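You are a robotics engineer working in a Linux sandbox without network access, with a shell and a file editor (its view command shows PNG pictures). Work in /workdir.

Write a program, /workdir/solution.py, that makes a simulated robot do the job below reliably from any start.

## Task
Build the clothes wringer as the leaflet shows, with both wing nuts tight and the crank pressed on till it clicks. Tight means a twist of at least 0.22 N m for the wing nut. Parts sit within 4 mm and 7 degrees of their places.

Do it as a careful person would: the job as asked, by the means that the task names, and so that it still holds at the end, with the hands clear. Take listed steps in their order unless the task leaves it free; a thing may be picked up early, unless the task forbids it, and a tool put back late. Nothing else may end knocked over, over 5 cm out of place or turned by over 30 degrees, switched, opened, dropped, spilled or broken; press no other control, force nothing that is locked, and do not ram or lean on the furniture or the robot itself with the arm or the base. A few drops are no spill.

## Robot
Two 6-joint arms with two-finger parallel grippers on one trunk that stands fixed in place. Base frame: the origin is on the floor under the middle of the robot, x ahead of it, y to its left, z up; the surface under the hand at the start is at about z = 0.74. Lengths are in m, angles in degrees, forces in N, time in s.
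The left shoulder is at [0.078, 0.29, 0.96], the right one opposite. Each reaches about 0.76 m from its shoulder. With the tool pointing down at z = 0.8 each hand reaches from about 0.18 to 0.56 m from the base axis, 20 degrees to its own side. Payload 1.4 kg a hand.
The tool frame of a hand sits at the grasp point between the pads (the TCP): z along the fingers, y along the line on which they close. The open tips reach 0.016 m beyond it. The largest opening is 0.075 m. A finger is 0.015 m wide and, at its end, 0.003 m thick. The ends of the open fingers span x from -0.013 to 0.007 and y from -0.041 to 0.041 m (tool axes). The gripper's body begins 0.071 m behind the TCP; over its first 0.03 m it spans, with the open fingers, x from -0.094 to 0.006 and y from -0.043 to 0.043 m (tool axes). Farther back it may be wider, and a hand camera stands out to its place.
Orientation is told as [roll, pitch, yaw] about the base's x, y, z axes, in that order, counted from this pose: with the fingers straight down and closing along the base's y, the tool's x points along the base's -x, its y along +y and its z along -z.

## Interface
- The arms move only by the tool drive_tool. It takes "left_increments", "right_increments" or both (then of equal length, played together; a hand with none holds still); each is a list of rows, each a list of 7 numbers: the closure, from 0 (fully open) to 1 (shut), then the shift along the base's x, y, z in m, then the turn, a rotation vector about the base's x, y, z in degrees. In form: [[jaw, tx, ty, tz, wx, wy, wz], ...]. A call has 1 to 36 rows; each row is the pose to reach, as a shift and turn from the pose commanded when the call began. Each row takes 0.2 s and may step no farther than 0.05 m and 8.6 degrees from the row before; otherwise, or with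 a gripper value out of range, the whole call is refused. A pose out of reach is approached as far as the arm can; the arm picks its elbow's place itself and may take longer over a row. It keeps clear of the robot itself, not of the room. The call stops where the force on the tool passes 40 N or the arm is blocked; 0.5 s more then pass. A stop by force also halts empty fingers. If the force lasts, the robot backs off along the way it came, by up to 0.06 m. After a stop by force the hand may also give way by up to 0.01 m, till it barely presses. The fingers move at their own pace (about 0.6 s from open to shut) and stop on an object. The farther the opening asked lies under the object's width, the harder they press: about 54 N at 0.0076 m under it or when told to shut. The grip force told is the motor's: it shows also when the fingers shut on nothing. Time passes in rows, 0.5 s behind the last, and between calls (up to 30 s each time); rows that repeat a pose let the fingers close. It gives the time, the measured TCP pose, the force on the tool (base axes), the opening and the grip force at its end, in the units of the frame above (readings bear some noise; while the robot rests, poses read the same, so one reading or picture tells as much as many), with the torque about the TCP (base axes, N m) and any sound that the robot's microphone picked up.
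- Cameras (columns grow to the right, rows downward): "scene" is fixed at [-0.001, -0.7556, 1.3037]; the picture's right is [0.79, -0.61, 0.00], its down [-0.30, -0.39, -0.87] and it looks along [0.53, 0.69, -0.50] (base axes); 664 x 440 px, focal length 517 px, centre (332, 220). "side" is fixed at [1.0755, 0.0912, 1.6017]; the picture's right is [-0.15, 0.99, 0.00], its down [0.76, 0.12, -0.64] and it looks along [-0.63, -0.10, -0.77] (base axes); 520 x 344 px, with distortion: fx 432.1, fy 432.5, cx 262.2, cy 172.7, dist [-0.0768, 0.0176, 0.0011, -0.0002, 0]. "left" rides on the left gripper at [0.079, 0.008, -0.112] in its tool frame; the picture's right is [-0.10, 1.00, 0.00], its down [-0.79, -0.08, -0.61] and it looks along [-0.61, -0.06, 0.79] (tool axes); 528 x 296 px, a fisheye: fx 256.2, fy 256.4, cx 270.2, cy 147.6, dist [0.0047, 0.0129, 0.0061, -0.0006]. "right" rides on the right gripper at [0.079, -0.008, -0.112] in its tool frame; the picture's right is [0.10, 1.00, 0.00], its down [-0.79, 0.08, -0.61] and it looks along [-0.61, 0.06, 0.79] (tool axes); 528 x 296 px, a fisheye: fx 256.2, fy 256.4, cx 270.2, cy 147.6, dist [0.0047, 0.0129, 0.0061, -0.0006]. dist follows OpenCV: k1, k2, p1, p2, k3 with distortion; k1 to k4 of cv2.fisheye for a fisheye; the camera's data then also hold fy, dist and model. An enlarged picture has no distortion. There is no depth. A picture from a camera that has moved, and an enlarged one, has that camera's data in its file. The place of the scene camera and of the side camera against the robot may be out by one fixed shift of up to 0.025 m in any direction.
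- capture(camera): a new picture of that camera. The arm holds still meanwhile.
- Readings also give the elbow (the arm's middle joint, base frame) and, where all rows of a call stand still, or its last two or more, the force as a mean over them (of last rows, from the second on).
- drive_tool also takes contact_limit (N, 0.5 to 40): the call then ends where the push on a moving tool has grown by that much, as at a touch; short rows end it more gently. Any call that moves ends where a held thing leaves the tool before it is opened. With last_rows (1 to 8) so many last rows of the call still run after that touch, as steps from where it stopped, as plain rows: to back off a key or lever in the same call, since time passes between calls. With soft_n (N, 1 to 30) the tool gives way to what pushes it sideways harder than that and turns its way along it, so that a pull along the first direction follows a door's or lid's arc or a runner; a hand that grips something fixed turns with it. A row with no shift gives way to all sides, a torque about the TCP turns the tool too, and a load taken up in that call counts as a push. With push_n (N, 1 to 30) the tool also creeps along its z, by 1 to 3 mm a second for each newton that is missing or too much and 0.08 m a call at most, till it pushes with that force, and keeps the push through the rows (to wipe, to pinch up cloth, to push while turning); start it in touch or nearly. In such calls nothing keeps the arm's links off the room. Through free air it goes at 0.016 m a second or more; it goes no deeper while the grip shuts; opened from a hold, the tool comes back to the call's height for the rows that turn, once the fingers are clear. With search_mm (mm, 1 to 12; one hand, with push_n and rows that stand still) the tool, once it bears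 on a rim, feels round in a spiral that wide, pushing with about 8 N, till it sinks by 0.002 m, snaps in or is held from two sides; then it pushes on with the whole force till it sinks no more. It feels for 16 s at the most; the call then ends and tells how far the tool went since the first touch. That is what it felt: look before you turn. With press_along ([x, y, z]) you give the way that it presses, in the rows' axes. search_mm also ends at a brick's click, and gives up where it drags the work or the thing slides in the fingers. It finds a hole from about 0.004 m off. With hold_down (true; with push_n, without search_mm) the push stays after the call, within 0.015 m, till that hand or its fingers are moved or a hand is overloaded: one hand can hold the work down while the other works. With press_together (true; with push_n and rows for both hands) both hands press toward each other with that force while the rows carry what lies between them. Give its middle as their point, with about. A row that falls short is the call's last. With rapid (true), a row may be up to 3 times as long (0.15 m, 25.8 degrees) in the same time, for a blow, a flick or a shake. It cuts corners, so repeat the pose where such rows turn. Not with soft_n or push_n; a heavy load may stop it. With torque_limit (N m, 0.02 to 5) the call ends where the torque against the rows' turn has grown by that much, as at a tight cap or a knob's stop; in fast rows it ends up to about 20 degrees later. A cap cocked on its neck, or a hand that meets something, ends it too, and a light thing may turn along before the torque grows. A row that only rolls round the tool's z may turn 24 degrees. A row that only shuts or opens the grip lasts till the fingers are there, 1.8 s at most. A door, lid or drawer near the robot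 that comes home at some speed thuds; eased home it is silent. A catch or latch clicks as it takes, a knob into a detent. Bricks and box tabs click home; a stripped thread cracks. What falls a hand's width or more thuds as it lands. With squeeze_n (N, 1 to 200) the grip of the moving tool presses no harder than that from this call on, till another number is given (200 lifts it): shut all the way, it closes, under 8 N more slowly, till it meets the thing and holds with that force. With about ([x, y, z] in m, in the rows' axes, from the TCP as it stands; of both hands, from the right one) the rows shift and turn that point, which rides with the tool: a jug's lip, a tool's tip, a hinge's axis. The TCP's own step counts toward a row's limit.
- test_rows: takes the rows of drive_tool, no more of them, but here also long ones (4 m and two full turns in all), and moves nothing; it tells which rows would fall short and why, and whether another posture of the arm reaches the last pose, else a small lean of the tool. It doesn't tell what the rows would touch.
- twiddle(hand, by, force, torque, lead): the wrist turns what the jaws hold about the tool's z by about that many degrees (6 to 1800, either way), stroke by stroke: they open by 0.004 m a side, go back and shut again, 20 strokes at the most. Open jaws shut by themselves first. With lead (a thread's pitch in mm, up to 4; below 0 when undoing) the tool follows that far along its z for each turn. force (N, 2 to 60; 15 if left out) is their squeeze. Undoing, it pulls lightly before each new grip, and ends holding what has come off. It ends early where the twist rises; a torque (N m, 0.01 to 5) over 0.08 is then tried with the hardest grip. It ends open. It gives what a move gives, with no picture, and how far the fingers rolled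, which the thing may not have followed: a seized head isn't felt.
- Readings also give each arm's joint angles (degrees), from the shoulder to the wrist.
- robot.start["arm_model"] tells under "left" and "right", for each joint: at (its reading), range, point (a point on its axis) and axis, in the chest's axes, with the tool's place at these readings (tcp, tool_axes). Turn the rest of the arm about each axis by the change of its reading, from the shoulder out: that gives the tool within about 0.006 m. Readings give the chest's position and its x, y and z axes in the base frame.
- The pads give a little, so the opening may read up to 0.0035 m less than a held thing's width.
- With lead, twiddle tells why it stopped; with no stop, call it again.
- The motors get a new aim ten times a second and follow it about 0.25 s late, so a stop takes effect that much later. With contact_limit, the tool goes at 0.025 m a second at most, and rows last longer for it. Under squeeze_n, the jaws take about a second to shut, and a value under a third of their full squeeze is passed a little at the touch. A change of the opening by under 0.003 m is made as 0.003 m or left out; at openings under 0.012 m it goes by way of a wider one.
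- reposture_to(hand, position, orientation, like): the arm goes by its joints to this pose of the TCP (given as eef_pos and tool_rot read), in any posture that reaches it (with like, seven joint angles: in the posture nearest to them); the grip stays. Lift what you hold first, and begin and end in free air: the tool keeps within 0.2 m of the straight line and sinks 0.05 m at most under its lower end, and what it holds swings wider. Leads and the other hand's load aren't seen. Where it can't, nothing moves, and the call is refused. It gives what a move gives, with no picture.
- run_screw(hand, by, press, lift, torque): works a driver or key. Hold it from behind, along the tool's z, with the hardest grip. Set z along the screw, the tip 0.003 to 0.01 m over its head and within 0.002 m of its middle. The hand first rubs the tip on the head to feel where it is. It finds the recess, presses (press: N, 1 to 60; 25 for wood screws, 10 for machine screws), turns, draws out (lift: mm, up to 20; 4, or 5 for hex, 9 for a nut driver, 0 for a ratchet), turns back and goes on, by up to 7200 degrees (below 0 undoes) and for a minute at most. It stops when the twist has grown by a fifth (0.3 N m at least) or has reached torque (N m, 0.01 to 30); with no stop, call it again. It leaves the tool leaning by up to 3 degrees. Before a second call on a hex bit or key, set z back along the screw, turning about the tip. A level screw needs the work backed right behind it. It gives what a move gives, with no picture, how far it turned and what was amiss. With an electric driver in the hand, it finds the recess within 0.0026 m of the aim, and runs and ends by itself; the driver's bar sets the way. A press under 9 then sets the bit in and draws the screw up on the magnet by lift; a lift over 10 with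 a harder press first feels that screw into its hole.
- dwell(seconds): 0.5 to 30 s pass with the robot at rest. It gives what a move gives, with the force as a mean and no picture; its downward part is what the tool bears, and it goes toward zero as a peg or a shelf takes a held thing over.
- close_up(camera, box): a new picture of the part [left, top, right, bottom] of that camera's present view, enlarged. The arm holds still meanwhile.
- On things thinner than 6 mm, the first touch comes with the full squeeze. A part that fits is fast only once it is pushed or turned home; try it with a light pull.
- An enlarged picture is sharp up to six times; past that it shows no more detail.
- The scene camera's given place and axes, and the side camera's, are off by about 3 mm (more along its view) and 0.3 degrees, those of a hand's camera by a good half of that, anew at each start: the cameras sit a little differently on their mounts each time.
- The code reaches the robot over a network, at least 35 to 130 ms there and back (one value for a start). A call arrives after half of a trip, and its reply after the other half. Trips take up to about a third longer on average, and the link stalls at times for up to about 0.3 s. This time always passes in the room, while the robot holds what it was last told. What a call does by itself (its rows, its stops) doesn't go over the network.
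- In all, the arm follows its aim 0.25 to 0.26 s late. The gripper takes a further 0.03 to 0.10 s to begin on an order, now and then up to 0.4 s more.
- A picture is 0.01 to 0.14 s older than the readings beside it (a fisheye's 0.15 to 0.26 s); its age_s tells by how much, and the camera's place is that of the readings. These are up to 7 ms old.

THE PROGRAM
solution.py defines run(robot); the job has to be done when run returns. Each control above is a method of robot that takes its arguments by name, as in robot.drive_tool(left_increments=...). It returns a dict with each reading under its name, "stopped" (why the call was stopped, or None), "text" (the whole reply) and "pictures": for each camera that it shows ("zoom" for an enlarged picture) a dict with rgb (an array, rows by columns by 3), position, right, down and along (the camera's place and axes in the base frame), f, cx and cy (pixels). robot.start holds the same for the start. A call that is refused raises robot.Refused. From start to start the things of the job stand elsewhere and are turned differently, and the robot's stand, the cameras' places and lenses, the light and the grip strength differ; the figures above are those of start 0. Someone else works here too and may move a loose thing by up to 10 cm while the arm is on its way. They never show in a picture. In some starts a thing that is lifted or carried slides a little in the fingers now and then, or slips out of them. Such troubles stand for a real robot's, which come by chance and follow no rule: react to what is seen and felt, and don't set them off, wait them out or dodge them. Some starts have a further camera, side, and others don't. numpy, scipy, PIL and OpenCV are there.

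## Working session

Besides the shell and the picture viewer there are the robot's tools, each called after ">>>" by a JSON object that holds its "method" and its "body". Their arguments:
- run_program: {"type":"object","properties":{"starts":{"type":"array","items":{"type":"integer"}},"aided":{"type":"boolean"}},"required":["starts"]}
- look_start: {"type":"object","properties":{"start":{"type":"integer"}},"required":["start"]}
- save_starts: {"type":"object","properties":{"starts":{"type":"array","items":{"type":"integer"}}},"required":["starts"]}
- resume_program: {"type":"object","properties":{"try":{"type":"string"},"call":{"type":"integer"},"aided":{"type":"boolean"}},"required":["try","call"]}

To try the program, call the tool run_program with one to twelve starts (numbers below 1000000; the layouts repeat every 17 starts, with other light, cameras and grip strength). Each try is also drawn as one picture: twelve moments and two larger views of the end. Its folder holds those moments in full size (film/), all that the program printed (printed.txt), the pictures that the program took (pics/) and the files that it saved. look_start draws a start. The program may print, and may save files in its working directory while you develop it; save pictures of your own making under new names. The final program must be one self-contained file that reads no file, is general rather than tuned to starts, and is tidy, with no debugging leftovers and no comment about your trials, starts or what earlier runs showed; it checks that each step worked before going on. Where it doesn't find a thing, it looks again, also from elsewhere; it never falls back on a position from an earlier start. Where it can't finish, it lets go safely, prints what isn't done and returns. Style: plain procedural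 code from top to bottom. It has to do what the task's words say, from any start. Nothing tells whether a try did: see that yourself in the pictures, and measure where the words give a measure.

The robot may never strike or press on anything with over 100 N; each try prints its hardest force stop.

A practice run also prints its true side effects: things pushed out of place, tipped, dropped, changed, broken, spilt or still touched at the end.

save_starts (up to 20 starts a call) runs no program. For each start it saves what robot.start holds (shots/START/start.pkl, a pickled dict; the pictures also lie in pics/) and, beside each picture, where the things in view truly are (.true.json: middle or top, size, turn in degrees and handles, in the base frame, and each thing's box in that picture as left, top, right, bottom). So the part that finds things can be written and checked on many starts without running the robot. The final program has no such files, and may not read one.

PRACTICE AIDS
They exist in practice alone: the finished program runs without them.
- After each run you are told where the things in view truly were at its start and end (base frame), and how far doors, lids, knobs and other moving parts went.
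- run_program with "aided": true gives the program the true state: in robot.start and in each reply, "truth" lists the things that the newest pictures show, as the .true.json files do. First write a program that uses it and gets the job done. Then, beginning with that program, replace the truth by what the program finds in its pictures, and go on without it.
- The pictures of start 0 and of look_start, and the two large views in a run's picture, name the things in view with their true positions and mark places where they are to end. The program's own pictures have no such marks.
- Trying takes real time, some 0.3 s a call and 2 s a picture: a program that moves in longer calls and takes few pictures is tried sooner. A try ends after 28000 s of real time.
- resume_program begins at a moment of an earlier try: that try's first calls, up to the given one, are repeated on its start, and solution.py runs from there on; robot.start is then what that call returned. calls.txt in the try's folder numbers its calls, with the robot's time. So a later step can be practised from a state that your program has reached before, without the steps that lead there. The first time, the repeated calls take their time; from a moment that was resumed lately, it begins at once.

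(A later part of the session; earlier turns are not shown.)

>>> {"method": "run_program", "body": {"starts": [119,86,87,105,89,107,109,93,111,97,98,101]}}

```text
start 119: the program ran to its end; ended at 2092 s after 1079 calls; force stops 0; side effects: none; picture: runs/053_start119/film.png
truly, at the start (base frame, m): wringer frame middle [0.555, 0.01, 0.843], turned -90.0 degrees; drip pan middle [0.555, -0.227, 0.759], turned 0.0 degrees; bottom bearing middle [0.428, 0.01, 0.758], turned 2.0 degrees; tall bearing middle [0.423, 0.156, 0.77], turned -90.0 degrees; pinned bearing middle [0.423, 0.098, 0.764], turned -90.0 degrees; coil spring middle [0.357, 0.084, 0.763], turned -55.0 degrees; feed board middle [0.495, 0.385, 0.761], turned 0.0 degrees; bottom bearing middle [0.334, 0.04, 0.758], turned -77.0 degrees; tall bearing middle [0.401, -0.138, 0.77], turned -56.0 degrees; pinned bearing middle [0.423, -0.078, 0.764], turned -90.0 degrees; coil spring middle [0.321, -0.039, 0.755], turned 87.0 degrees; feed board middle [0.495, -0.418, 0.761], turned 0.0 degrees; grey roller middle [0.493, 0.226, 0.77], turned -90.0 degrees; cream roller middle [0.495, 0.306, 0.77], turned -90.0 degrees; red bridge middle [0.537, -0.35, 0.762], turned -1.0 degrees; wing nut middle [0.36, 0.151, 0.756], turned -177.0 degrees
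truly, at the end (base frame, m): wringer frame middle [0.555, 0.01, 0.843], turned -90.0 degrees; drip pan middle [0.555, 0.009, 0.764], turned 90.0 degrees; bottom bearing middle [0.554, -0.115, 0.82], turned -90.0 degrees; tall bearing middle [0.554, 0.135, 0.853], turned -90.0 degrees; pinned bearing middle [0.554, 0.135, 0.891], turned -90.0 degrees; coil spring middle [0.553, 0.136, 0.909], turned 21.0 degrees; feed board middle [0.61, 0.009, 0.843], turned -90.0 degrees; bottom bearing middle [0.555, 0.135, 0.82], turned -90.0 degrees; tall bearing middle [0.554, -0.115, 0.853], turned -90.0 degrees; pinned bearing middle [0.554, -0.115, 0.891], turned -90.0 degrees; coil spring middle [0.554, -0.114, 0.909], turned -2.0 degrees; feed board middle [0.498, 0.01, 0.843], turned 90.0 degrees; grey roller middle [0.555, -0.001, 0.83], turned 0.0 degrees; cream roller middle [0.554, 0.01, 0.875], turned -180.0 degrees; red bridge middle [0.555, 0.011, 0.931], turned 90.0 degrees; wing nut middle [0.575, -0.115, 0.947], turned -151.0 degrees

start 86: the program ran to its end; ended at 2304 s after 1262 calls; force stops 0; side effects: none; picture: runs/053_start86/film.png
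truly, at the start (base frame, m): wringer frame middle [0.555, -0.04, 0.843], turned -90.0 degrees; drip pan middle [0.557, -0.278, 0.759], turned 0.0 degrees; bottom bearing middle [0.393, 0.053, 0.758], turned 102.0 degrees; tall bearing middle [0.423, 0.106, 0.77], turned -90.0 degrees; pinned bearing middle [0.314, -0.076, 0.76], turned 96.0 degrees; coil spring middle [0.307, -0.026, 0.748], turned -90.0 degrees; feed board middle [0.495, 0.335, 0.761], turned 0.0 degrees; bottom bearing middle [0.444, -0.073, 0.758], turned -48.0 degrees; tall bearing middle [0.446, -0.184, 0.77], turned -27.0 degrees; pinned bearing middle [0.423, -0.128, 0.764], turned -90.0 degrees; coil spring middle [0.378, -0.003, 0.763], turned 145.0 degrees; feed board middle [0.497, -0.469, 0.761], turned 0.0 degrees; grey roller middle [0.493, 0.176, 0.77], turned -90.0 degrees; cream roller middle [0.495, 0.256, 0.77], turned -90.0 degrees; red bridge middle [0.497, -0.386, 0.762], turned 0.0 degrees; wing nut middle [0.323, 0.066, 0.748], turned 46.0 degrees
truly, at the end (base frame, m): wringer frame middle [0.555, -0.04, 0.843], turned -90.0 degrees; drip pan middle [0.559, -0.041, 0.767], turned 91.0 degrees; bottom bearing middle [0.555, 0.086, 0.82], turned 90.0 degrees; tall bearing middle [0.555, 0.086, 0.853], turned -90.0 degrees; pinned bearing middle [0.555, -0.164, 0.891], turned 90.0 degrees; coil spring middle [0.556, -0.164, 0.909], turned -67.0 degrees; feed board middle [0.611, -0.041, 0.843], turned -90.0 degrees; bottom bearing middle [0.556, -0.164, 0.82], turned -90.0 degrees; tall bearing middle [0.556, -0.164, 0.853], turned -90.0 degrees; pinned bearing middle [0.555, 0.085, 0.891], turned -90.0 degrees; coil spring middle [0.556, 0.085, 0.909], turned -169.0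 degrees; feed board middle [0.499, -0.041, 0.843], turned 90.0 degrees; grey roller middle [0.555, -0.051, 0.83], turned 0.0 degrees; cream roller middle [0.556, -0.04, 0.875], turned -180.0 degrees; red bridge middle [0.554, -0.039, 0.931], turned 90.0 degrees; wing nut middle [0.575, -0.165, 0.947], turned 26.0 degrees

start 87: the program ran to its end; ended at 2084 s after 1137 calls; force stops 0; side effects: none; picture: runs/053_start87/film.png
truly, at the start (base frame, m): wringer frame middle [0.605, 0.06, 0.843], turned -90.0 degrees; drip pan middle [0.605, -0.177, 0.759], turned 0.0 degrees; bottom bearing middle [0.486, 0.042, 0.758], turned 123.0 degrees; tall bearing middle [0.492, 0.174, 0.77], turned 5.0 degrees; pinned bearing middle [0.383, -0.029, 0.764], turned 163.0 degrees; coil spring middle [0.385, 0.031, 0.763], turned 145.0 degrees; feed board middle [0.545, 0.435, 0.761], turned 0.0 degrees; bottom bearing middle [0.367, 0.08, 0.755], turned -157.0 degrees; tall bearing middle [0.473, -0.086, 0.77], turned -90.0 degrees; pinned bearing middle [0.473, -0.028, 0.764], turned -90.0 degrees; coil spring middle [0.427, 0.026, 0.763], turned 105.0 degrees; feed board middle [0.545, -0.368, 0.761], turned 0.0 degrees; grey roller middle [0.543, 0.276, 0.77], turned -90.0 degrees; cream roller middle [0.545, 0.356, 0.77], turned -90.0 degrees; red bridge middle [0.545, -0.285, 0.762], turned 0.0 degrees; wing nut middle [0.421, 0.163, 0.756], turned 138.0 degrees
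truly, at the end (base frame, m): wringer frame middle [0.605, 0.06, 0.843], turned -90.0 degrees; drip pan middle [0.604, 0.06, 0.764], turned 90.0 degrees; bottom bearing middle [0.606, 0.186, 0.82], turned 90.0 degrees; tall bearing middle [0.606, -0.065, 0.853], turned -90.0 degrees; pinned bearing middle [0.606, 0.186, 0.891], turned -90.0 degrees; coil spring middle [0.606, 0.186, 0.909], turned 158.0 degrees; feed board middle [0.661, 0.059, 0.843], turned -90.0 degrees; bottom bearing middle [0.606, -0.065, 0.82], turned 90.0 degrees; tall bearing middle [0.605, 0.186, 0.853], turned -90.0 degrees; pinned bearing middle [0.606, -0.064, 0.891], turned -90.0 degrees; coil spring middle [0.606, -0.065, 0.909], turned 64.0 degrees; feed board middle [0.55, 0.06, 0.843], turned 90.0 degrees; grey roller middle [0.606, 0.049, 0.83], turned 0.0 degrees; cream roller middle [0.606, 0.06, 0.875], turned -180.0 degrees; red bridge middle [0.605, 0.06, 0.931], turned 90.0 degrees; wing nut middle [0.584, 0.185, 0.947], turned -164.0 degrees

start 105: the program ran to its end; ended at 2061 s after 1157 calls; force stops 0; side effects: none; picture: runs/053_start105/film.png
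truly, at the start (base frame, m): wringer frame middle [0.555, 0.01, 0.843], turned -90.0 degrees; drip pan middle [0.555, -0.233, 0.759], turned -1.0 degrees; bottom bearing middle [0.366, -0.072, 0.758], turned 174.0 degrees; tall bearing middle [0.423, 0.156, 0.77], turned -90.0 degrees; pinned bearing middle [0.423, 0.098, 0.764], turned -90.0 degrees; coil spring middle [0.374, 0.013, 0.763], turned -165.0 degrees; feed board middle [0.495, 0.385, 0.761], turned 0.0 degrees; bottom bearing middle [0.423, -0.02, 0.758], turned -90.0 degrees; tall bearing middle [0.423, -0.136, 0.77], turned -90.0 degrees; pinned bearing middle [0.423, -0.078, 0.764], turned -90.0 degrees; coil spring middle [0.352, 0.081, 0.763], turned 43.0 degrees; feed board middle [0.491, -0.423, 0.761], turned -1.0 degrees; grey roller middle [0.493, 0.226, 0.77], turned -90.0 degrees; cream roller middle [0.495, 0.306, 0.77], turned -90.0 degrees; red bridge middle [0.493, -0.34, 0.762], turned -1.0 degrees; wing nut middle [0.333, 0.139, 0.756], turned 125.0 degrees
truly, at the end (base frame, m): wringer frame middle [0.555, 0.01, 0.843], turned -90.0 degrees; drip pan middle [0.554, 0.009, 0.764], turned 90.0 degrees; bottom bearing middle [0.555, -0.115, 0.82], turned 90.0 degrees; tall bearing middle [0.555, -0.115, 0.853], turned -90.0 degrees; pinned bearing middle [0.555, 0.136, 0.891], turned -90.0 degrees; coil spring middle [0.555, -0.114, 0.909], turned 160.0 degrees; feed board middle [0.499, 0.01, 0.843], turned -90.0 degrees; bottom bearing middle [0.555, 0.136, 0.82], turned -90.0 degrees; tall bearing middle [0.555, 0.136, 0.853], turned -90.0 degrees; pinned bearing middle [0.555, -0.114, 0.891], turned -90.0 degrees; coil spring middle [0.554, 0.136, 0.909], turned 131.0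 degrees; feed board middle [0.61, 0.011, 0.843], turned 90.0 degrees; grey roller middle [0.555, -0.001, 0.83], turned -180.0 degrees; cream roller middle [0.556, 0.01, 0.875], turned -180.0 degrees; red bridge middle [0.554, 0.011, 0.931], turned 90.0 degrees; wing nut middle [0.534, 0.135, 0.947], turned -178.0 degrees

start 89: the program ran to its end; ended at 2126 s after 1106 calls; force stops 0; side effects: none; picture: runs/053_start89/film.png
truly, at the start (base frame, m): wringer frame middle [0.555, -0.09, 0.843], turned -90.0 degrees; drip pan middle [0.555, -0.327, 0.759], turned 0.0 degrees; bottom bearing middle [0.323, -0.128, 0.756], turned -107.0 degrees; tall bearing middle [0.423, 0.056, 0.77], turned -90.0 degrees; pinned bearing middle [0.423, -0.002, 0.764], turned -90.0 degrees; coil spring middle [0.444, -0.052, 0.763], turned -12.0 degrees; feed board middle [0.495, 0.285, 0.761], turned 0.0 degrees; bottom bearing middle [0.371, -0.05, 0.758], turned 75.0 degrees; tall bearing middle [0.423, -0.236, 0.77], turned -90.0 degrees; pinned bearing middle [0.423, -0.178, 0.764], turned -90.0 degrees; coil spring middle [0.315, -0.054, 0.755], turned 22.0 degrees; feed board middle [0.495, -0.518, 0.761], turned 0.0 degrees; grey roller middle [0.493, 0.126, 0.77], turned -90.0 degrees; cream roller middle [0.495, 0.206, 0.77], turned -90.0 degrees; red bridge middle [0.495, -0.435, 0.762], turned 0.0 degrees; wing nut middle [0.354, 0.02, 0.758], turned -90.0 degrees
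truly, at the end (base frame, m): wringer frame middle [0.555, -0.09, 0.843], turned -90.0 degrees; drip pan middle [0.555, -0.091, 0.764], turned 91.0 degrees; bottom bearing middle [0.555, 0.035, 0.82], turned 90.0 degrees; tall bearing middle [0.555, 0.035, 0.853], turned -90.0 degrees; pinned bearing middle [0.555, 0.035, 0.891], turned -90.0 degrees; coil spring middle [0.555, -0.214, 0.909], turned -23.0 degrees; feed board middle [0.498, -0.09, 0.843], turned -90.0 degrees; bottom bearing middle [0.554, -0.215, 0.82], turned 90.0 degrees; tall bearing middle [0.554, -0.215, 0.853], turned -90.0 degrees; pinned bearing middle [0.554, -0.215, 0.891], turned -90.0 degrees; coil spring middle [0.556, 0.036, 0.909], turned 112.0 degrees; feed board middle [0.611, -0.089, 0.843], turned 89.0 degrees; grey roller middle [0.554, -0.101, 0.83], turned 0.0 degrees; cream roller middle [0.555, -0.089, 0.875], turned 180.0 degrees; red bridge middle [0.554, -0.089, 0.931], turned 90.0 degrees; wing nut middle [0.534, 0.035, 0.947], turned -16.0 degrees

start 107: the program ran to its end; ended at 2026 s after 1084 calls; force stops 0; side effects: none; picture: runs/053_start107/film.png
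truly, at the start (base frame, m): wringer frame middle [0.455, 0.01, 0.843], turned -90.0 degrees; drip pan middle [0.455, -0.227, 0.759], turned 0.0 degrees; bottom bearing middle [0.343, 0.033, 0.758], turned 13.0 degrees; tall bearing middle [0.323, 0.156, 0.77], turned -90.0 degrees; pinned bearing middle [0.3, 0.093, 0.764], turned -69.0 degrees; coil spring middle [0.291, -0.036, 0.763], turned 52.0 degrees; feed board middle [0.395, 0.385, 0.761], turned 0.0 degrees; bottom bearing middle [0.215, 0.046, 0.754], turned 21.0 degrees; tall bearing middle [0.347, -0.111, 0.77], turned -178.0 degrees; pinned bearing middle [0.227, -0.042, 0.761], turned 108.0 degrees; coil spring middle [0.301, 0.012, 0.763], turned -155.0 degrees; feed board middle [0.395, -0.418, 0.761], turned 0.0 degrees; grey roller middle [0.393, 0.226, 0.77], turned -90.0 degrees; cream roller middle [0.395, 0.306, 0.77], turned -90.0 degrees; red bridge middle [0.395, -0.335, 0.762], turned 0.0 degrees; wing nut middle [0.251, 0.147, 0.755], turned 172.0 degrees
truly, at the end (base frame, m): wringer frame middle [0.455, 0.01, 0.843], turned -90.0 degrees; drip pan middle [0.454, 0.01, 0.764], turned 90.0 degrees; bottom bearing middle [0.455, 0.136, 0.82], turned 90.0 degrees; tall bearing middle [0.454, -0.114, 0.853], turned -90.0 degrees; pinned bearing middle [0.455, 0.136, 0.891], turned -90.0 degrees; coil spring middle [0.455, -0.115, 0.909], turned -6.0 degrees; feed board middle [0.511, 0.009, 0.843], turned -90.0 degrees; bottom bearing middle [0.455, -0.115, 0.82], turned 90.0 degrees; tall bearing middle [0.455, 0.136, 0.853], turned -90.0 degrees; pinned bearing middle [0.455, -0.115, 0.891], turned -90.0 degrees; coil spring middle [0.455, 0.136, 0.909], turned -92.0 degrees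; feed board middle [0.398, 0.009, 0.843], turned 90.0 degrees; grey roller middle [0.454, -0.001, 0.83], turned 0.0 degrees; cream roller middle [0.454, 0.011, 0.875], turned 180.0 degrees; red bridge middle [0.455, 0.011, 0.931], turned 90.0 degrees; wing nut middle [0.475, -0.115, 0.947], turned -138.0 degrees

start 109: the program ran to its end; ended at 2357 s after 1243 calls; force stops 0; side effects: none; picture: runs/053_start109/film.png
truly, at the start (base frame, m): wringer frame middle [0.605, -0.04, 0.843], turned -90.0 degrees; drip pan middle [0.605, -0.277, 0.759], turned 0.0 degrees; bottom bearing middle [0.45, 0.005, 0.758], turned -64.0 degrees; tall bearing middle [0.473, 0.106, 0.77], turned -90.0 degrees; pinned bearing middle [0.477, -0.074, 0.764], turned -79.0 degrees; coil spring middle [0.472, 0.054, 0.763], turned 129.0 degrees; feed board middle [0.545, 0.335, 0.761], turned 0.0 degrees; bottom bearing middle [0.363, -0.11, 0.75], turned -6.0 degrees; tall bearing middle [0.473, -0.186, 0.77], turned -90.0 degrees; pinned bearing middle [0.462, -0.133, 0.764], turned 119.0 degrees; coil spring middle [0.425, -0.081, 0.763], turned -154.0 degrees; feed board middle [0.545, -0.468, 0.761], turned 0.0 degrees; grey roller middle [0.543, 0.176, 0.77], turned -90.0 degrees; cream roller middle [0.545, 0.256, 0.77], turned -90.0 degrees; red bridge middle [0.545, -0.385, 0.762], turned 0.0 degrees; wing nut middle [0.416, 0.105, 0.756], turned 51.0 degrees
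truly, at the end (base frame, m): wringer frame middle [0.605, -0.04, 0.843], turned -90.0 degrees; drip pan middle [0.606, -0.04, 0.764], turned 90.0 degrees; bottom bearing middle [0.605, 0.086, 0.82], turned -90.0 degrees; tall bearing middle [0.605, 0.086, 0.853], turned -90.0 degrees; pinned bearing middle [0.605, 0.086, 0.891], turned -90.0 degrees; coil spring middle [0.606, 0.086, 0.909], turned 173.0 degrees; feed board middle [0.548, -0.039, 0.843], turned -90.0 degrees; bottom bearing middle [0.605, -0.165, 0.82], turned -90.0 degrees; tall bearing middle [0.605, -0.164, 0.853], turned -90.0 degrees; pinned bearing middle [0.605, -0.164, 0.891], turned 90.0 degrees; coil spring middle [0.605, -0.164, 0.909], turned 129.0 degrees; feed board middle [0.662, -0.039, 0.843], turned 90.0 degrees; grey roller middle [0.605, -0.051, 0.83], turned 0.0 degrees; cream roller middle [0.604, -0.04, 0.875], turned 180.0 degrees; red bridge middle [0.604, -0.039, 0.931], turned 90.0 degrees; wing nut middle [0.625, -0.165, 0.947], turned 21.0 degrees

start 93: the program ran to its end; ended at 2084 s after 1159 calls; force stops 0; side effects: none; picture: runs/053_start93/film.png
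truly, at the start (base frame, m): wringer frame middle [0.555, 0.11, 0.843], turned -90.0 degrees; drip pan middle [0.558, -0.135, 0.759], turned -1.0 degrees; bottom bearing middle [0.423, 0.14, 0.758], turned -90.0 degrees; tall bearing middle [0.39, 0.249, 0.77], turned 96.0 degrees; pinned bearing middle [0.423, 0.198, 0.764], turned -90.0 degrees; coil spring middle [0.338, 0.054, 0.763], turned -120.0 degrees; feed board middle [0.495, 0.485, 0.761], turned 0.0 degrees; bottom bearing middle [0.423, 0.08, 0.758], turned -90.0 degrees; tall bearing middle [0.423, -0.036, 0.77], turned -90.0 degrees; pinned bearing middle [0.316, 0.155, 0.761], turned 111.0 degrees; coil spring middle [0.301, 0.092, 0.748], turned -87.0 degrees; feed board middle [0.493, -0.324, 0.761], turned -1.0 degrees; grey roller middle [0.493, 0.326, 0.77], turned -90.0 degrees; cream roller middle [0.495, 0.406, 0.77], turned -90.0 degrees; red bridge middle [0.495, -0.241, 0.762], turned -1.0 degrees; wing nut middle [0.323, 0.221, 0.748], turned 174.0 degrees
truly, at the end (base frame, m): wringer frame middle [0.555, 0.11, 0.843], turned -90.0 degrees; drip pan middle [0.556, 0.111, 0.764], turned 90.0 degrees; bottom bearing middle [0.555, 0.236, 0.82], turned -90.0 degrees; tall bearing middle [0.555, -0.014, 0.853], turned 90.0 degrees; pinned bearing middle [0.554, 0.236, 0.891], turned -90.0 degrees; coil spring middle [0.554, 0.235, 0.909], turned -28.0 degrees; feed board middle [0.612, 0.109, 0.843], turned -90.0 degrees; bottom bearing middle [0.555, -0.015, 0.82], turned -90.0 degrees; tall bearing middle [0.555, 0.236, 0.853], turned -90.0 degrees; pinned bearing middle [0.555, -0.015, 0.891], turned -90.0 degrees; coil spring middle [0.554, -0.015, 0.909], turned -66.0 degrees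; feed board middle [0.499, 0.111, 0.843], turned 90.0 degrees; grey roller middle [0.555, 0.099, 0.83], turned 0.0 degrees; cream roller middle [0.555, 0.112, 0.875], turned -180.0 degrees; red bridge middle [0.554, 0.111, 0.931], turned 90.0 degrees; wing nut middle [0.575, -0.015, 0.947], turned -128.0 degrees

start 111: the program ran to its end; ended at 2138 s after 1162 calls; force stops 0; side effects: none; picture: runs/053_start111/film.png
truly, at the start (base frame, m): wringer frame middle [0.455, -0.04, 0.843], turned -90.0 degrees; drip pan middle [0.455, -0.277, 0.759], turned 0.0 degrees; bottom bearing middle [0.231, -0.035, 0.758], turned -66.0 degrees; tall bearing middle [0.323, 0.106, 0.77], turned -90.0 degrees; pinned bearing middle [0.323, 0.048, 0.764], turned -90.0 degrees; coil spring middle [0.205, 0.015, 0.748], turned -90.0 degrees; feed board middle [0.395, 0.335, 0.761], turned 0.0 degrees; bottom bearing middle [0.358, -0.071, 0.755], turned 0.0 degrees; tall bearing middle [0.323, -0.186, 0.77], turned -90.0 degrees; pinned bearing middle [0.351, -0.128, 0.761], turned 97.0 degrees; coil spring middle [0.245, -0.114, 0.763], turned -72.0 degrees; feed board middle [0.395, -0.468, 0.761], turned 0.0 degrees; grey roller middle [0.393, 0.176, 0.77], turned -90.0 degrees; cream roller middle [0.395, 0.256, 0.77], turned -90.0 degrees; red bridge middle [0.368, -0.377, 0.762], turned 3.0 degrees; wing nut middle [0.255, 0.108, 0.756], turned -54.0 degrees
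truly, at the end (base frame, m): wringer frame middle [0.455, -0.04, 0.843], turned -90.0 degrees; drip pan middle [0.455, -0.04, 0.764], turned 90.0 degrees; bottom bearing middle [0.455, 0.086, 0.82], turned 90.0 degrees; tall bearing middle [0.455, 0.086, 0.853], turned -90.0 degrees; pinned bearing middle [0.455, -0.165, 0.891], turned -90.0 degrees; coil spring middle [0.456, -0.165, 0.909], turned -68.0 degrees; feed board middle [0.398, -0.04, 0.843], turned -90.0 degrees; bottom bearing middle [0.455, -0.165, 0.82], turned -90.0 degrees; tall bearing middle [0.455, -0.165, 0.853], turned -90.0 degrees; pinned bearing middle [0.455, 0.086, 0.891], turned 90.0 degrees; coil spring middle [0.455, 0.086, 0.909], turned 18.0 degrees; feed board middle [0.511, -0.039, 0.843], turned 90.0 degrees; grey roller middle [0.454, -0.051, 0.83], turned 0.0 degrees; cream roller middle [0.455, -0.04, 0.875], turned -180.0 degrees; red bridge middle [0.455, -0.04, 0.931], turned 90.0 degrees; wing nut middle [0.435, 0.085, 0.947], turned 170.0 degrees

start 97: the program ran to its end; ended at 2218 s after 1010 calls; force stops 0; side effects: none; picture: runs/053_start97/film.png
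truly, at the start (base frame, m): wringer frame middle [0.505, -0.04, 0.843], turned -90.0 degrees; drip pan middle [0.505, -0.277, 0.759], turned 0.0 degrees; bottom bearing middle [0.394, -0.035, 0.758], turned 18.0 degrees; tall bearing middle [0.392, 0.1, 0.77], turned -10.0 degrees; pinned bearing middle [0.373, 0.048, 0.764], turned -90.0 degrees; coil spring middle [0.264, 0.049, 0.755], turned 128.0 degrees; feed board middle [0.445, 0.335, 0.761], turned 0.0 degrees; bottom bearing middle [0.308, -0.035, 0.758], turned -87.0 degrees; tall bearing middle [0.373, -0.186, 0.77], turned -90.0 degrees; pinned bearing middle [0.373, -0.128, 0.764], turned -90.0 degrees; coil spring middle [0.317, -0.096, 0.763], turned -33.0 degrees; feed board middle [0.445, -0.468, 0.761], turned 0.0 degrees; grey roller middle [0.443, 0.176, 0.77], turned -90.0 degrees; cream roller middle [0.445, 0.256, 0.77], turned -90.0 degrees; red bridge middle [0.445, -0.385, 0.762], turned 0.0 degrees; wing nut middle [0.328, 0.091, 0.756], turned -67.0 degrees
truly, at the end (base frame, m): wringer frame middle [0.505, -0.04, 0.843], turned -90.0 degrees; drip pan middle [0.505, -0.04, 0.764], turned 90.0 degrees; bottom bearing middle [0.505, 0.085, 0.82], turned 91.0 degrees; tall bearing middle [0.505, -0.165, 0.853], turned -90.0 degrees; pinned bearing middle [0.505, 0.085, 0.891], turned -90.0 degrees; coil spring middle [0.505, 0.086, 0.909], turned -112.0 degrees; feed board middle [0.445, 0.335, 0.761], turned 0.0 degrees; bottom bearing middle [0.506, -0.165, 0.82], turned -90.0 degrees; tall bearing middle [0.505, 0.086, 0.853], turned -90.0 degrees; pinned bearing middle [0.505, -0.165, 0.891], turned -90.0 degrees; coil spring middle [0.505, -0.165, 0.909], turned -125.0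 degrees; feed board middle [0.445, -0.468, 0.761], turned 0.0 degrees; grey roller middle [0.506, -0.052, 0.83], turned 0.0 degrees; cream roller middle [0.506, -0.041, 0.875], turned -180.0 degrees; red bridge middle [0.505, -0.04, 0.931], turned 90.0 degrees; wing nut middle [0.484, 0.085, 0.947], turned -106.0 degrees

start 98: the program ran to its end; ended at 2057 s after 1129 calls; force stops 0; side effects: none; picture: runs/053_start98/film.png
truly, at the start (base frame, m): wringer frame middle [0.505, -0.04, 0.843], turned -90.0 degrees; drip pan middle [0.505, -0.277, 0.759], turned 0.0 degrees; bottom bearing middle [0.263, 0.042, 0.754], turned -122.0 degrees; tall bearing middle [0.373, 0.106, 0.77], turned -90.0 degrees; pinned bearing middle [0.368, -0.024, 0.764], turned 178.0 degrees; coil spring middle [0.325, -0.008, 0.763], turned 46.0 degrees; feed board middle [0.445, 0.335, 0.761], turned 0.0 degrees; bottom bearing middle [0.373, -0.07, 0.758], turned -90.0 degrees; tall bearing middle [0.297, -0.135, 0.77], turned 123.0 degrees; pinned bearing middle [0.373, -0.128, 0.764], turned -90.0 degrees; coil spring middle [0.314, 0.037, 0.763], turned 51.0 degrees; feed board middle [0.445, -0.468, 0.761], turned 0.0 degrees; grey roller middle [0.443, 0.176, 0.77], turned -90.0 degrees; cream roller middle [0.445, 0.256, 0.77], turned -90.0 degrees; red bridge middle [0.445, -0.385, 0.762], turned 0.0 degrees; wing nut middle [0.315, 0.09, 0.755], turned 54.0 degrees
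truly, at the end (base frame, m): wringer frame middle [0.505, -0.04, 0.843], turned -90.0 degrees; drip pan middle [0.504, -0.041, 0.764], turned 90.0 degrees; bottom bearing middle [0.505, -0.165, 0.82], turned 90.0 degrees; tall bearing middle [0.505, 0.085, 0.853], turned -90.0 degrees; pinned bearing middle [0.506, 0.085, 0.891], turned -90.0 degrees; coil spring middle [0.506, 0.086, 0.909], turned 110.0 degrees; feed board middle [0.449, -0.04, 0.843], turned -90.0 degrees; bottom bearing middle [0.505, 0.085, 0.82], turned -90.0 degrees; tall bearing middle [0.505, -0.165, 0.853], turned 91.0 degrees; pinned bearing middle [0.505, -0.165, 0.891], turned -90.0 degrees; coil spring middle [0.506, -0.164, 0.909], turned -8.0 degrees; feed board middle [0.561, -0.039, 0.843], turned 90.0 degrees; grey roller middle [0.505, -0.051, 0.83], turned 0.0 degrees; cream roller middle [0.505, -0.04, 0.875], turned -180.0 degrees; red bridge middle [0.505, -0.041, 0.931], turned 90.0 degrees; wing nut middle [0.484, 0.085, 0.947], turned 169.0 degrees

start 101: the program ran to its end; ended at 2092 s after 1167 calls; force stops 0; side effects: none; picture: runs/053_start101/film.png
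truly, at the start (base frame, m): wringer frame middle [0.555, 0.11, 0.843], turned -90.0 degrees; drip pan middle [0.556, -0.128, 0.759], turned -1.0 degrees; bottom bearing middle [0.315, 0.121, 0.75], turned -5.0 degrees; tall bearing middle [0.423, 0.256, 0.77], turned -90.0 degrees; pinned bearing middle [0.423, 0.198, 0.764], turned -90.0 degrees; coil spring middle [0.436, 0.162, 0.763], turned 179.0 degrees; feed board middle [0.495, 0.485, 0.761], turned 0.0 degrees; bottom bearing middle [0.423, 0.08, 0.758], turned -90.0 degrees; tall bearing middle [0.351, -0.004, 0.77], turned -109.0 degrees; pinned bearing middle [0.423, 0.022, 0.764], turned -90.0 degrees; coil spring middle [0.317, 0.159, 0.755], turned 97.0 degrees; feed board middle [0.491, -0.318, 0.761], turned -1.0 degrees; grey roller middle [0.493, 0.326, 0.77], turned -90.0 degrees; cream roller middle [0.495, 0.406, 0.77], turned -90.0 degrees; red bridge middle [0.493, -0.235, 0.762], turned -1.0 degrees; wing nut middle [0.354, 0.22, 0.758], turned -90.0 degrees
truly, at the end (base frame, m): wringer frame middle [0.555, 0.11, 0.843], turned -90.0 degrees; drip pan middle [0.555, 0.111, 0.764], turned 91.0 degrees; bottom bearing middle [0.555, -0.015, 0.82], turned 90.0 degrees; tall bearing middle [0.555, -0.015, 0.853], turned -90.0 degrees; pinned bearing middle [0.555, 0.236, 0.891], turned -90.0 degrees; coil spring middle [0.554, 0.235, 0.909], turned 156.0 degrees; feed board middle [0.61, 0.109, 0.843], turned -90.0 degrees; bottom bearing middle [0.555, 0.236, 0.82], turned -90.0 degrees; tall bearing middle [0.555, 0.236, 0.853], turned -90.0 degrees; pinned bearing middle [0.555, -0.015, 0.891], turned -90.0 degrees; coil spring middle [0.555, -0.014, 0.909], turned 22.0 degrees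; feed board middle [0.499, 0.111, 0.843], turned 90.0 degrees; grey roller middle [0.555, 0.099, 0.83], turned 0.0 degrees; cream roller middle [0.556, 0.113, 0.875], turned 0.0 degrees; red bridge middle [0.554, 0.111, 0.931], turned 90.0 degrees; wing nut middle [0.534, 0.235, 0.947], turned 7.0 degrees
```

```bash
cd /workdir && for d in runs/053_*; do echo "== $d: $(tail -n 3 $d/printed.txt | tr '\n' '|' | cut -c1-200)"; grep -E "^[a-zA-Z]|END|heard" $d/out.txt | sed -E 's/^\[[0-9]+ [0-9]+s\]//' | cut -c1-130 | uniq -c; done; du -sh /workdir
```

```text
== runs/053_start101: 
      1  SOUND heard: snap
      1 The wringer is built.
      1  END wall 4946 cpu 643
== runs/053_start105: 
      1  SOUND heard: snap
      1 The wringer is built.
      1  END wall 4703 cpu 630
== runs/053_start107: 
      1  SOUND heard: snap
      1 The wringer is built.
      1  END wall 4617 cpu 643
== runs/053_start109: 
      1  SOUND heard: thud
      1 bridge: the right arm was stopped: stopped in row 6 (right hand): the held thing left the tool; the commanded pose is now the meas
      1 bridge: the bridge has slipped out of the fingers
      1 bridge: the right arm was stopped: stopped in row 6 (right hand): the held thing left the tool; the commanded pose is now the meas
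      1 bridge: the bridge has slipped out of the fingers
      1  SOUND heard: snap
      1 The wringer is built.
      1  END wall 5380 cpu 710
== runs/053_start111: 
      1 wing nut: the wing nut is not where it was
      1  SOUND heard: snap
      1 The wringer is built.
      1  END wall 4907 cpu 681
== runs/053_start119: 
      1 grey roller: the left arm was stopped: stopped in row 4 (left hand): the held thing left the tool; the commanded pose is now the m
      1 grey roller: the grey roller has slipped out of the fingers
      1  SOUND heard: snap
      1 The wringer is built.
      1  END wall 4699 cpu 618
== runs/053_start86: 
      1 drip pan: the drip pan does not go in
      1 grey roller: the left arm was stopped: stopped in row 6 (left hand): the held thing left the tool; the commanded pose is now the m
      1 grey roller: the grey roller has slipped out of the fingers
      1 grey roller: the left arm was stopped: stopped in row 4 (left hand): the held thing left the tool; the commanded pose is now the m
      1 grey roller: the grey roller has slipped out of the fingers
      1 wing nut: the left arm was stopped: stopped in row 3 (left hand): the held thing left the tool; the commanded pose is now the meas
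      1 wing nut: the wing nut has slipped out of the fingers
      1 crank: the crank did not click
      1  SOUND heard: snap
      1 The wringer is built.
      1  END wall 5110 cpu 696
== runs/053_start87: 
      1  SOUND heard: snap
      1 The wringer is built.
      1  END wall 4822 cpu 617
== runs/053_start89: 
      1  SOUND heard: snap
      1 The wringer is built.
      1  END wall 4857 cpu 633
== runs/053_start93: 
      1  SOUND heard: snap
      1 The wringer is built.
      1  END wall 4781 cpu 628
== runs/053_start97: 
      3 wing nut: the wing nut is out of reach where it seems to lie
      1 wing nut: a wing nut is missing
      1 wing nut: the wing nut is not in its seat
      1 wing nut: a wing nut is missing
      1 Giving up: the wing nut could not be fitted
      1 Not done: wing nut, feed board, feed board, crank
      1  END wall 4666 cpu 921
== runs/053_start98: 
      1 crank: the crank did not click
      1  SOUND heard: snap
      1 The wringer is built.
      1  END wall 4883 cpu 628
13G	/workdir
```

```bash
cd /workdir && cat dev/prune.py; grep -n -E "^wing nut|TAKE . wing|SETDOWN|SEARCH|RECOVER|INSERT . wing" runs/053_start97/out.txt | cut -c1-140; grep -n -E "^drip|^crank|drip pan" runs/053_start86/out.txt | grep -v " fit " | cut -c1-140; grep -B3 "^crank" runs/053_start98/out.txt | cut -c1-140; grep -B3 "^crank" runs/053_start86/out.txt | cut -c1-140; du -sh runs/053_start97/*
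```

```text
# prune.py RUN : keeps only the states near troubles
import sys,glob,re,os,shutil
for d in glob.glob(f'/workdir/runs/{sys.argv[1]}*'):
    last=0;keep=[]
    for l in open(d+'/out.txt'):
        m=re.match(r'\[(\d+) ',l)
        if m: last=int(m[1])
        elif re.match('[a-z ]+: ',l): keep.append(last)
    keep+= [int(a.split(':')[1]) for a in sys.argv[2:] if d.endswith('start'+a.split(':')[0])]
    for f in glob.glob(d+'/st/[0-9]*.pkl'):
        n=int(f[-8:-4])
        if not any(k-45<n<k+25 for k in keep): os.remove(f)
    shutil.rmtree(d+'/pics',ignore_errors=True)
663:[478 832s] TAKE r wing nut [-221.8 -153.3   15.9] w11 tilt3 yaw93 [ 2.7 10.4  5.5]
666:[483 842s] TAKE r wing nut [-180.3  129.3   17.1] w11 tilt4 yaw88 [-1.8 10.6  5.5]
674:[498 872s] TAKE l wing nut [-207.1  144.2  152. ] w36 tilt59 yaw-102 [ 0.  -1.  18.1]
680:[513 895s] INSERT l wing nut [-20.7 126.  198. ] h4 tilt39 yaw8
1022:wing nut: the wing nut is out of reach where it seems to lie
1023:[674 1222s] RECOVER
1025:[678 1227s] SEARCH wing nut
1028:wing nut: the wing nut is out of reach where it seems to lie
1029:[683 1239s] RECOVER
1031:[687 1249s] SEARCH wing nut
1034:wing nut: the wing nut is out of reach where it seems to lie
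1035:[692 1261s] RECOVER
1037:[696 1271s] SEARCH wing nut
1102:wing nut: a wing nut is missing
1103:[836 1695s] RECOVER
1162:wing nut: the wing nut is not in its seat
1163:[855 1752s] RECOVER
1165:[859 1765s] SEARCH wing nut
1230:wing nut: a wing nut is missing
15:[35 54s] TAKE r drip pan [   2.2 -239.    13.6] w1 tilt20 yaw-0 [ 49.6 -40.   16. ]
21:[45 97s] INSERT r drip pan [ 0.   0.  12.5] h1 tilt21 yaw91
147:drip pan: the drip pan does not go in
151:[124 214s] INSERT r drip pan [ 0.   0.  12.5] h1 tilt20 yaw90
236:[174 294s] == CK drip pan wall 1053 cpu 166
1756:crank: the crank did not click
[1078 1964s]   push r 15.0 [  -0.3 -172.2   92.6] [ -1.3 -11.8  -0.4]
[1079 1966s]   push r 18.0 [   1.5 -167.2  106. ] [ -1.1 -13.2   1.9]
[1079 1966s]   push r 21.0 [   1.5 -167.2  106. ] [ -1.1 -13.2   1.9]
crank: the crank did not click
[1214 2210s]   push r 12.0 [  -1.2 -169.7  101.2] [-0.5 -9.   0.1]
[1215 2211s]   push r 15.0 [  -1.  -166.9  102.4] [ -1.  -11.8   2.8]
[1215 2211s]   push r 18.0 [  -1.  -166.9  102.4] [ -1.  -11.8   2.8]
crank: the crank did not click
24K	runs/053_start97/calls.txt
3.7M	runs/053_start97/film
1.8M	runs/053_start97/film.png
96K	runs/053_start97/out.txt
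22M	runs/053_start97/ov
151M	runs/053_start97/pics
0	runs/053_start97/printed.txt
56K	runs/053_start97/sag.txt
148K	runs/053_start97/solution.py
645M	runs/053_start97/st
```

```bash
cd /workdir && python3 dev/prune.py 053 97:480 97:500 97:660 86:170 86:150 >/dev/null; for s in 101 105 107 87 89 93; do rm -rf runs/053_start$s/ov; done; rm -rf runs/049_*/st runs/049_*/ov; du -sh /workdir
sed -n '1,14p;660,682p;1015,1060p' runs/053_start97/out.txt | cut -c1-150
```

```text
2.6G	/workdir
[7 10s]  fit l frame 0.69 n204 x1 e56 [-16.8  22.6  -9. ] [ 0.4  2.2 -1.1]
[9 12s]  fit l frame 0.76 n189 x2 e63 [1.  5.9 4.2] [ 0.7 -0.2  0.4]
[14 20s]  fit r frame 0.74 n180 x3 e56 [-9.1  4.4 -2.7] [-1.4 -3.4  1.5]
[16 24s]  fit r frame 0.77 n183 x5 e62 [ 0.2 17.8 14.9] [ 3.  -1.2 -2. ]
[19 30s]  fit l frame 0.74 n61 x1 e19 [-6.6  0.5 -4.3] [ 0.6  0.4 -0.2]
[21 33s]  fit l frame 0.76 n34 x0 e11 [ 0.5 -2.5  1.8] [0.1 0.  0.1]
[23 35s]  fit l frame 0.73 n65 x1 e20 [-2.1  0.5 -0.6] [ 0.2  0.2 -0.2]
[25 37s]  fit l frame 0.79 n117 x2 e43 [ 0.4 -0.1  2.2] [-0.6 -0.2  0. ]
[28 44s]  fit r frame 0.75 n56 x1 e18 [-3.3 -0.6 -4.6] [-0.3  0.2  0.2]
[30 46s]  fit r frame 0.78 n8 x3 e2 [-4.6  5.1 -1.6] [ 0.2 -0.1  0.2]
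[32 48s]  fit r frame 0.80 n128 x3 e48 [-2.7  3.5  2.3] [ 0.2 -0.2  0.1]
[34 50s]  fit r frame 0.77 n204 x2 e71 [-0.7 -0.7  4. ] [ 0.  -0.7 -0.3]
[35 54s] survey lacks []
[35 54s] == CK survey wall 554 cpu 91
[477 822s]  sits True [[0.2, -0.2, -0.9], [0.9, -0.1, 0.1]]
[477 822s]  ended at [  0.5  -0.1 184.6] [   0.45   -0.29 -179.85]
[477 822s] == CK bridge wall 2233 cpu 342
[478 832s] TAKE r wing nut [-221.8 -153.3   15.9] w11 tilt3 yaw93 [ 2.7 10.4  5.5]
[482 839s]  fit r wing nut 0.63 n120 x4 e24 [-6.4  2.6 -4.9] [-0.1 -0.4  1.3]
[483 842s]  REPLAN
[483 842s] TAKE r wing nut [-180.3  129.3   17.1] w11 tilt4 yaw88 [-1.8 10.6  5.5]
[487 851s]  fit r wing nut 0.73 n120 x3 e36 [ 2.3  3.5 -0.2] [-2.7  1.1 -3.4]
[489 854s]  fit r wing nut 0.71 n134 x2 e38 [-0.6 -0.8 -0.2] [-0.3  0.1 -0.3]
[491 857s]  fit r wing nut 0.72 n137 x0 e41 [-0.  -0.  -0.4] [ 0.  -0.2  0.1]
[493 860s]  took 10.2  [ 0.2 -3.4  0. ] [0.  0.  0.1]
[495 862s]  fit r wing nut 0.76 n76 x0 e26 [-0.2  0.4 -0. ] [ 0.8 -0.1  0.3]
[495 862s] PASS [293.6  96.3 883.7] [ -57.99  -15.54 -140.  ] tilt77 yaw106
[498 872s]  fit r wing nut 0.68 n75 x1 e19 [-0.   1.  -0.4] [-1.7  0.  -2.7]
[498 872s] TAKE l wing nut [-207.1  144.2  152. ] w36 tilt59 yaw-102 [ 0.  -1.  18.1]
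[501 878s]  fit l wing nut 0.65 n138 x5 e30 [-2.6  2.2  4.6] [0.3 1.  1.9]
[503 880s]  fit l wing nut 0.67 n125 x1 e31 [ 0.5  0.3 -0.6] [ 0.4 -0.3  0.8]
[505 882s]  fit l wing nut 0.63 n130 x3 e26 [0.9 1.3 0.2] [-0.4 -0.3  0.6]
[507 885s]  took 34.6  [-0.   0.9  0.2] [-0.1  0.   0. ]
[513 895s]  fit l wing nut 0.69 n127 x1 e34 [0.1 0.5 0.4] [0.5 0.2 1.4]
[513 895s] INSERT l wing nut [-20.7 126.  198. ] h4 tilt39 yaw8
[515 901s]  fit l wing nut 0.68 n125 x1 e33 [ 0.5  0.1 -0.2] [ 0.5 -0.1  1.4]
[516 901s]  fit l frame 0.79 n69 x1 e25 [ 1.  -0.9 -0.4] [-0.  -0.1  0.3]
[670 1214s]  fit l wing nut 0.72 n112 x8 e31 [ 0.7  0.7 -0.4] [  0.3  -0.5 -27.4]
[670 1214s]  fit l wing nut 0.70 n128 x28 e27 [ 2.2  2.3 -0.5] [  0.2  -0.6 -52.7]
[670 1214s]  fit l wing nut 0.72 n112 x1 e33 [-0.4 -0.2 -0.4] [ 0.2 -0.6  2.4]
[670 1214s]  fit l wing nut 0.72 n112 x1 e33 [-0.4 -0.2 -0.4] [ 0.2 -0.6  2.4]
[670 1214s]  fit l frame 0.84 n77 x3 e31 [-0.7  0.5  0.8] [ 0.2  0.  -0.9]
[674 1222s]  fit l frame 0.71 n81 x1 e23 [ 1.7 -2.4  0.2] [ 0.1  0.3 -0.4]
[674 1222s] == CK wing nut wall 3075 cpu 427
wing nut: the wing nut is out of reach where it seems to lie
[674 1222s] RECOVER
[678 1227s]  fit l frame 0.70 n77 x2 e21 [ 1.1  0.8 -0.9] [ 0.   0.3 -0. ]
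[678 1227s] SEARCH wing nut
[681 1235s]  fit r frame 0.80 n71 x3 e27 [-3.5  2.8 -1.5] [-0.1  0.1  0.1]
[683 1239s]  fit r frame 0.76 n76 x2 e25 [-2.7  0.5 -1.9] [-0.5  0.2  0.5]
wing nut: the wing nut is out of reach where it seems to lie
[683 1239s] RECOVER
[687 1249s]  fit l frame 0.71 n76 x0 e22 [ 1.  -0.2 -0.7] [0.1 0.2 0. ]
[687 1249s] SEARCH wing nut
[690 1257s]  fit r frame 0.78 n76 x0 e28 [-0.5  1.  -0.2] [-0.   0.1  0. ]
[692 1261s]  fit r frame 0.76 n70 x1 e24 [-1.8 -0.  -1. ] [-0.1  0.1  0.2]
wing nut: the wing nut is out of reach where it seems to lie
[692 1261s] RECOVER
[696 1271s]  fit l frame 0.70 n78 x0 e22 [ 1.1 -0.1 -1.3] [0.  0.2 0. ]
[696 1271s] SEARCH wing nut
[699 1280s]  fit r frame 0.80 n79 x0 e30 [-0.4  0.8 -0.3] [-0.   0.1  0.1]
[701 1284s]  fit r frame 0.77 n71 x0 e25 [-0.8 -0.3 -0.3] [-0.   0.1  0.2]
[703 1294s]  fit r frame 0.75 n12 x0 e4 [-0.5 -1.1 -0.2] [ 0. -0. -0.]
[706 1299s]  fit r frame 0.76 n174 x1 e58 [ 0.3 -1.4 -0.4] [-0.2  0.1  0.1]
[708 1308s]  fit r frame 0.79 n140 x3 e51 [-1.2  0.3  0.6] [ 0.7 -0.2 -0.8]
[710 1310s]  fit r frame 0.79 n59 x0 e21 [-1.  -0.1 -0.7] [0.  0.  0.1]
[712 1318s]  fit r frame 0.77 n127 x0 e45 [ 0.1 -0.1 -0.3] [-0.1 -0.3 -0.1]
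[714 1322s]  fit r frame 0.72 n175 x2 e52 [0.3 0.9 1.7] [ 0.4  0.3 -0.2]
[716 1329s]  fit r frame 0.66 n149 x3 e35 [ 2.1 -0.6 -0.3] [-0.4 -0.2  0.6]
[718 1332s]  fit r frame 0.76 n162 x0 e55 [0.3 0.2 0. ] [-0.1 -0.1 -0.2]
[720 1338s]  fit r frame 0.00 n0 x0 e-0 [0. 0. 0.] [0. 0. 0.]
[722 1341s]  fit r frame 0.92 n21 x0 e10 [-0.3 -0.9 -0.8] [ 0.1 -0.  -0.1]
[724 1348s]  fit r frame 0.00 n0 x0 e-0 [0. 0. 0.] [0. 0. 0.]
[726 1350s]  fit r frame 0.79 n45 x25 e8 [5.8 6.5 7.4] [ 0.3  0.2 -0.2]
[729 1358s]  fit l frame 0.96 n44 x0 e24 [-1.2  0.5 -0.5] [ 0.   0.1 -0.1]
[731 1360s]  fit l frame 0.82 n85 x1 e34 [2.2 0.5 0.5] [-0.   0.1  0.1]
[733 1371s]  fit l frame 0.70 n183 x4 e50 [-1.9 -1.7  0.3] [ 0.3  0.8 -0.5]
[735 1376s]  fit l frame 0.65 n121 x2 e27 [0.5 1.4 0.6] [0.4 0.2 0.1]
[738 1389s]  fit r frame 0.73 n126 x2 e38 [ 0.6 -0.8  1.3] [-0.4  0.2 -0.2]
[740 1391s]  fit r frame 0.74 n226 x1 e73 [-0.2  1.  -0.5] [ 0.2  0.2 -0.4]
[742 1402s]  fit r frame 0.00 n0 x0 e-0 [0. 0. 0.] [0. 0. 0.]
[744 1405s]  fit r frame 0.00 n0 x0 e-0 [0. 0. 0.] [0. 0. 0.]
[746 1421s]  fit r frame 0.00 n0 x0 e-0 [0. 0. 0.] [0. 0. 0.]
```

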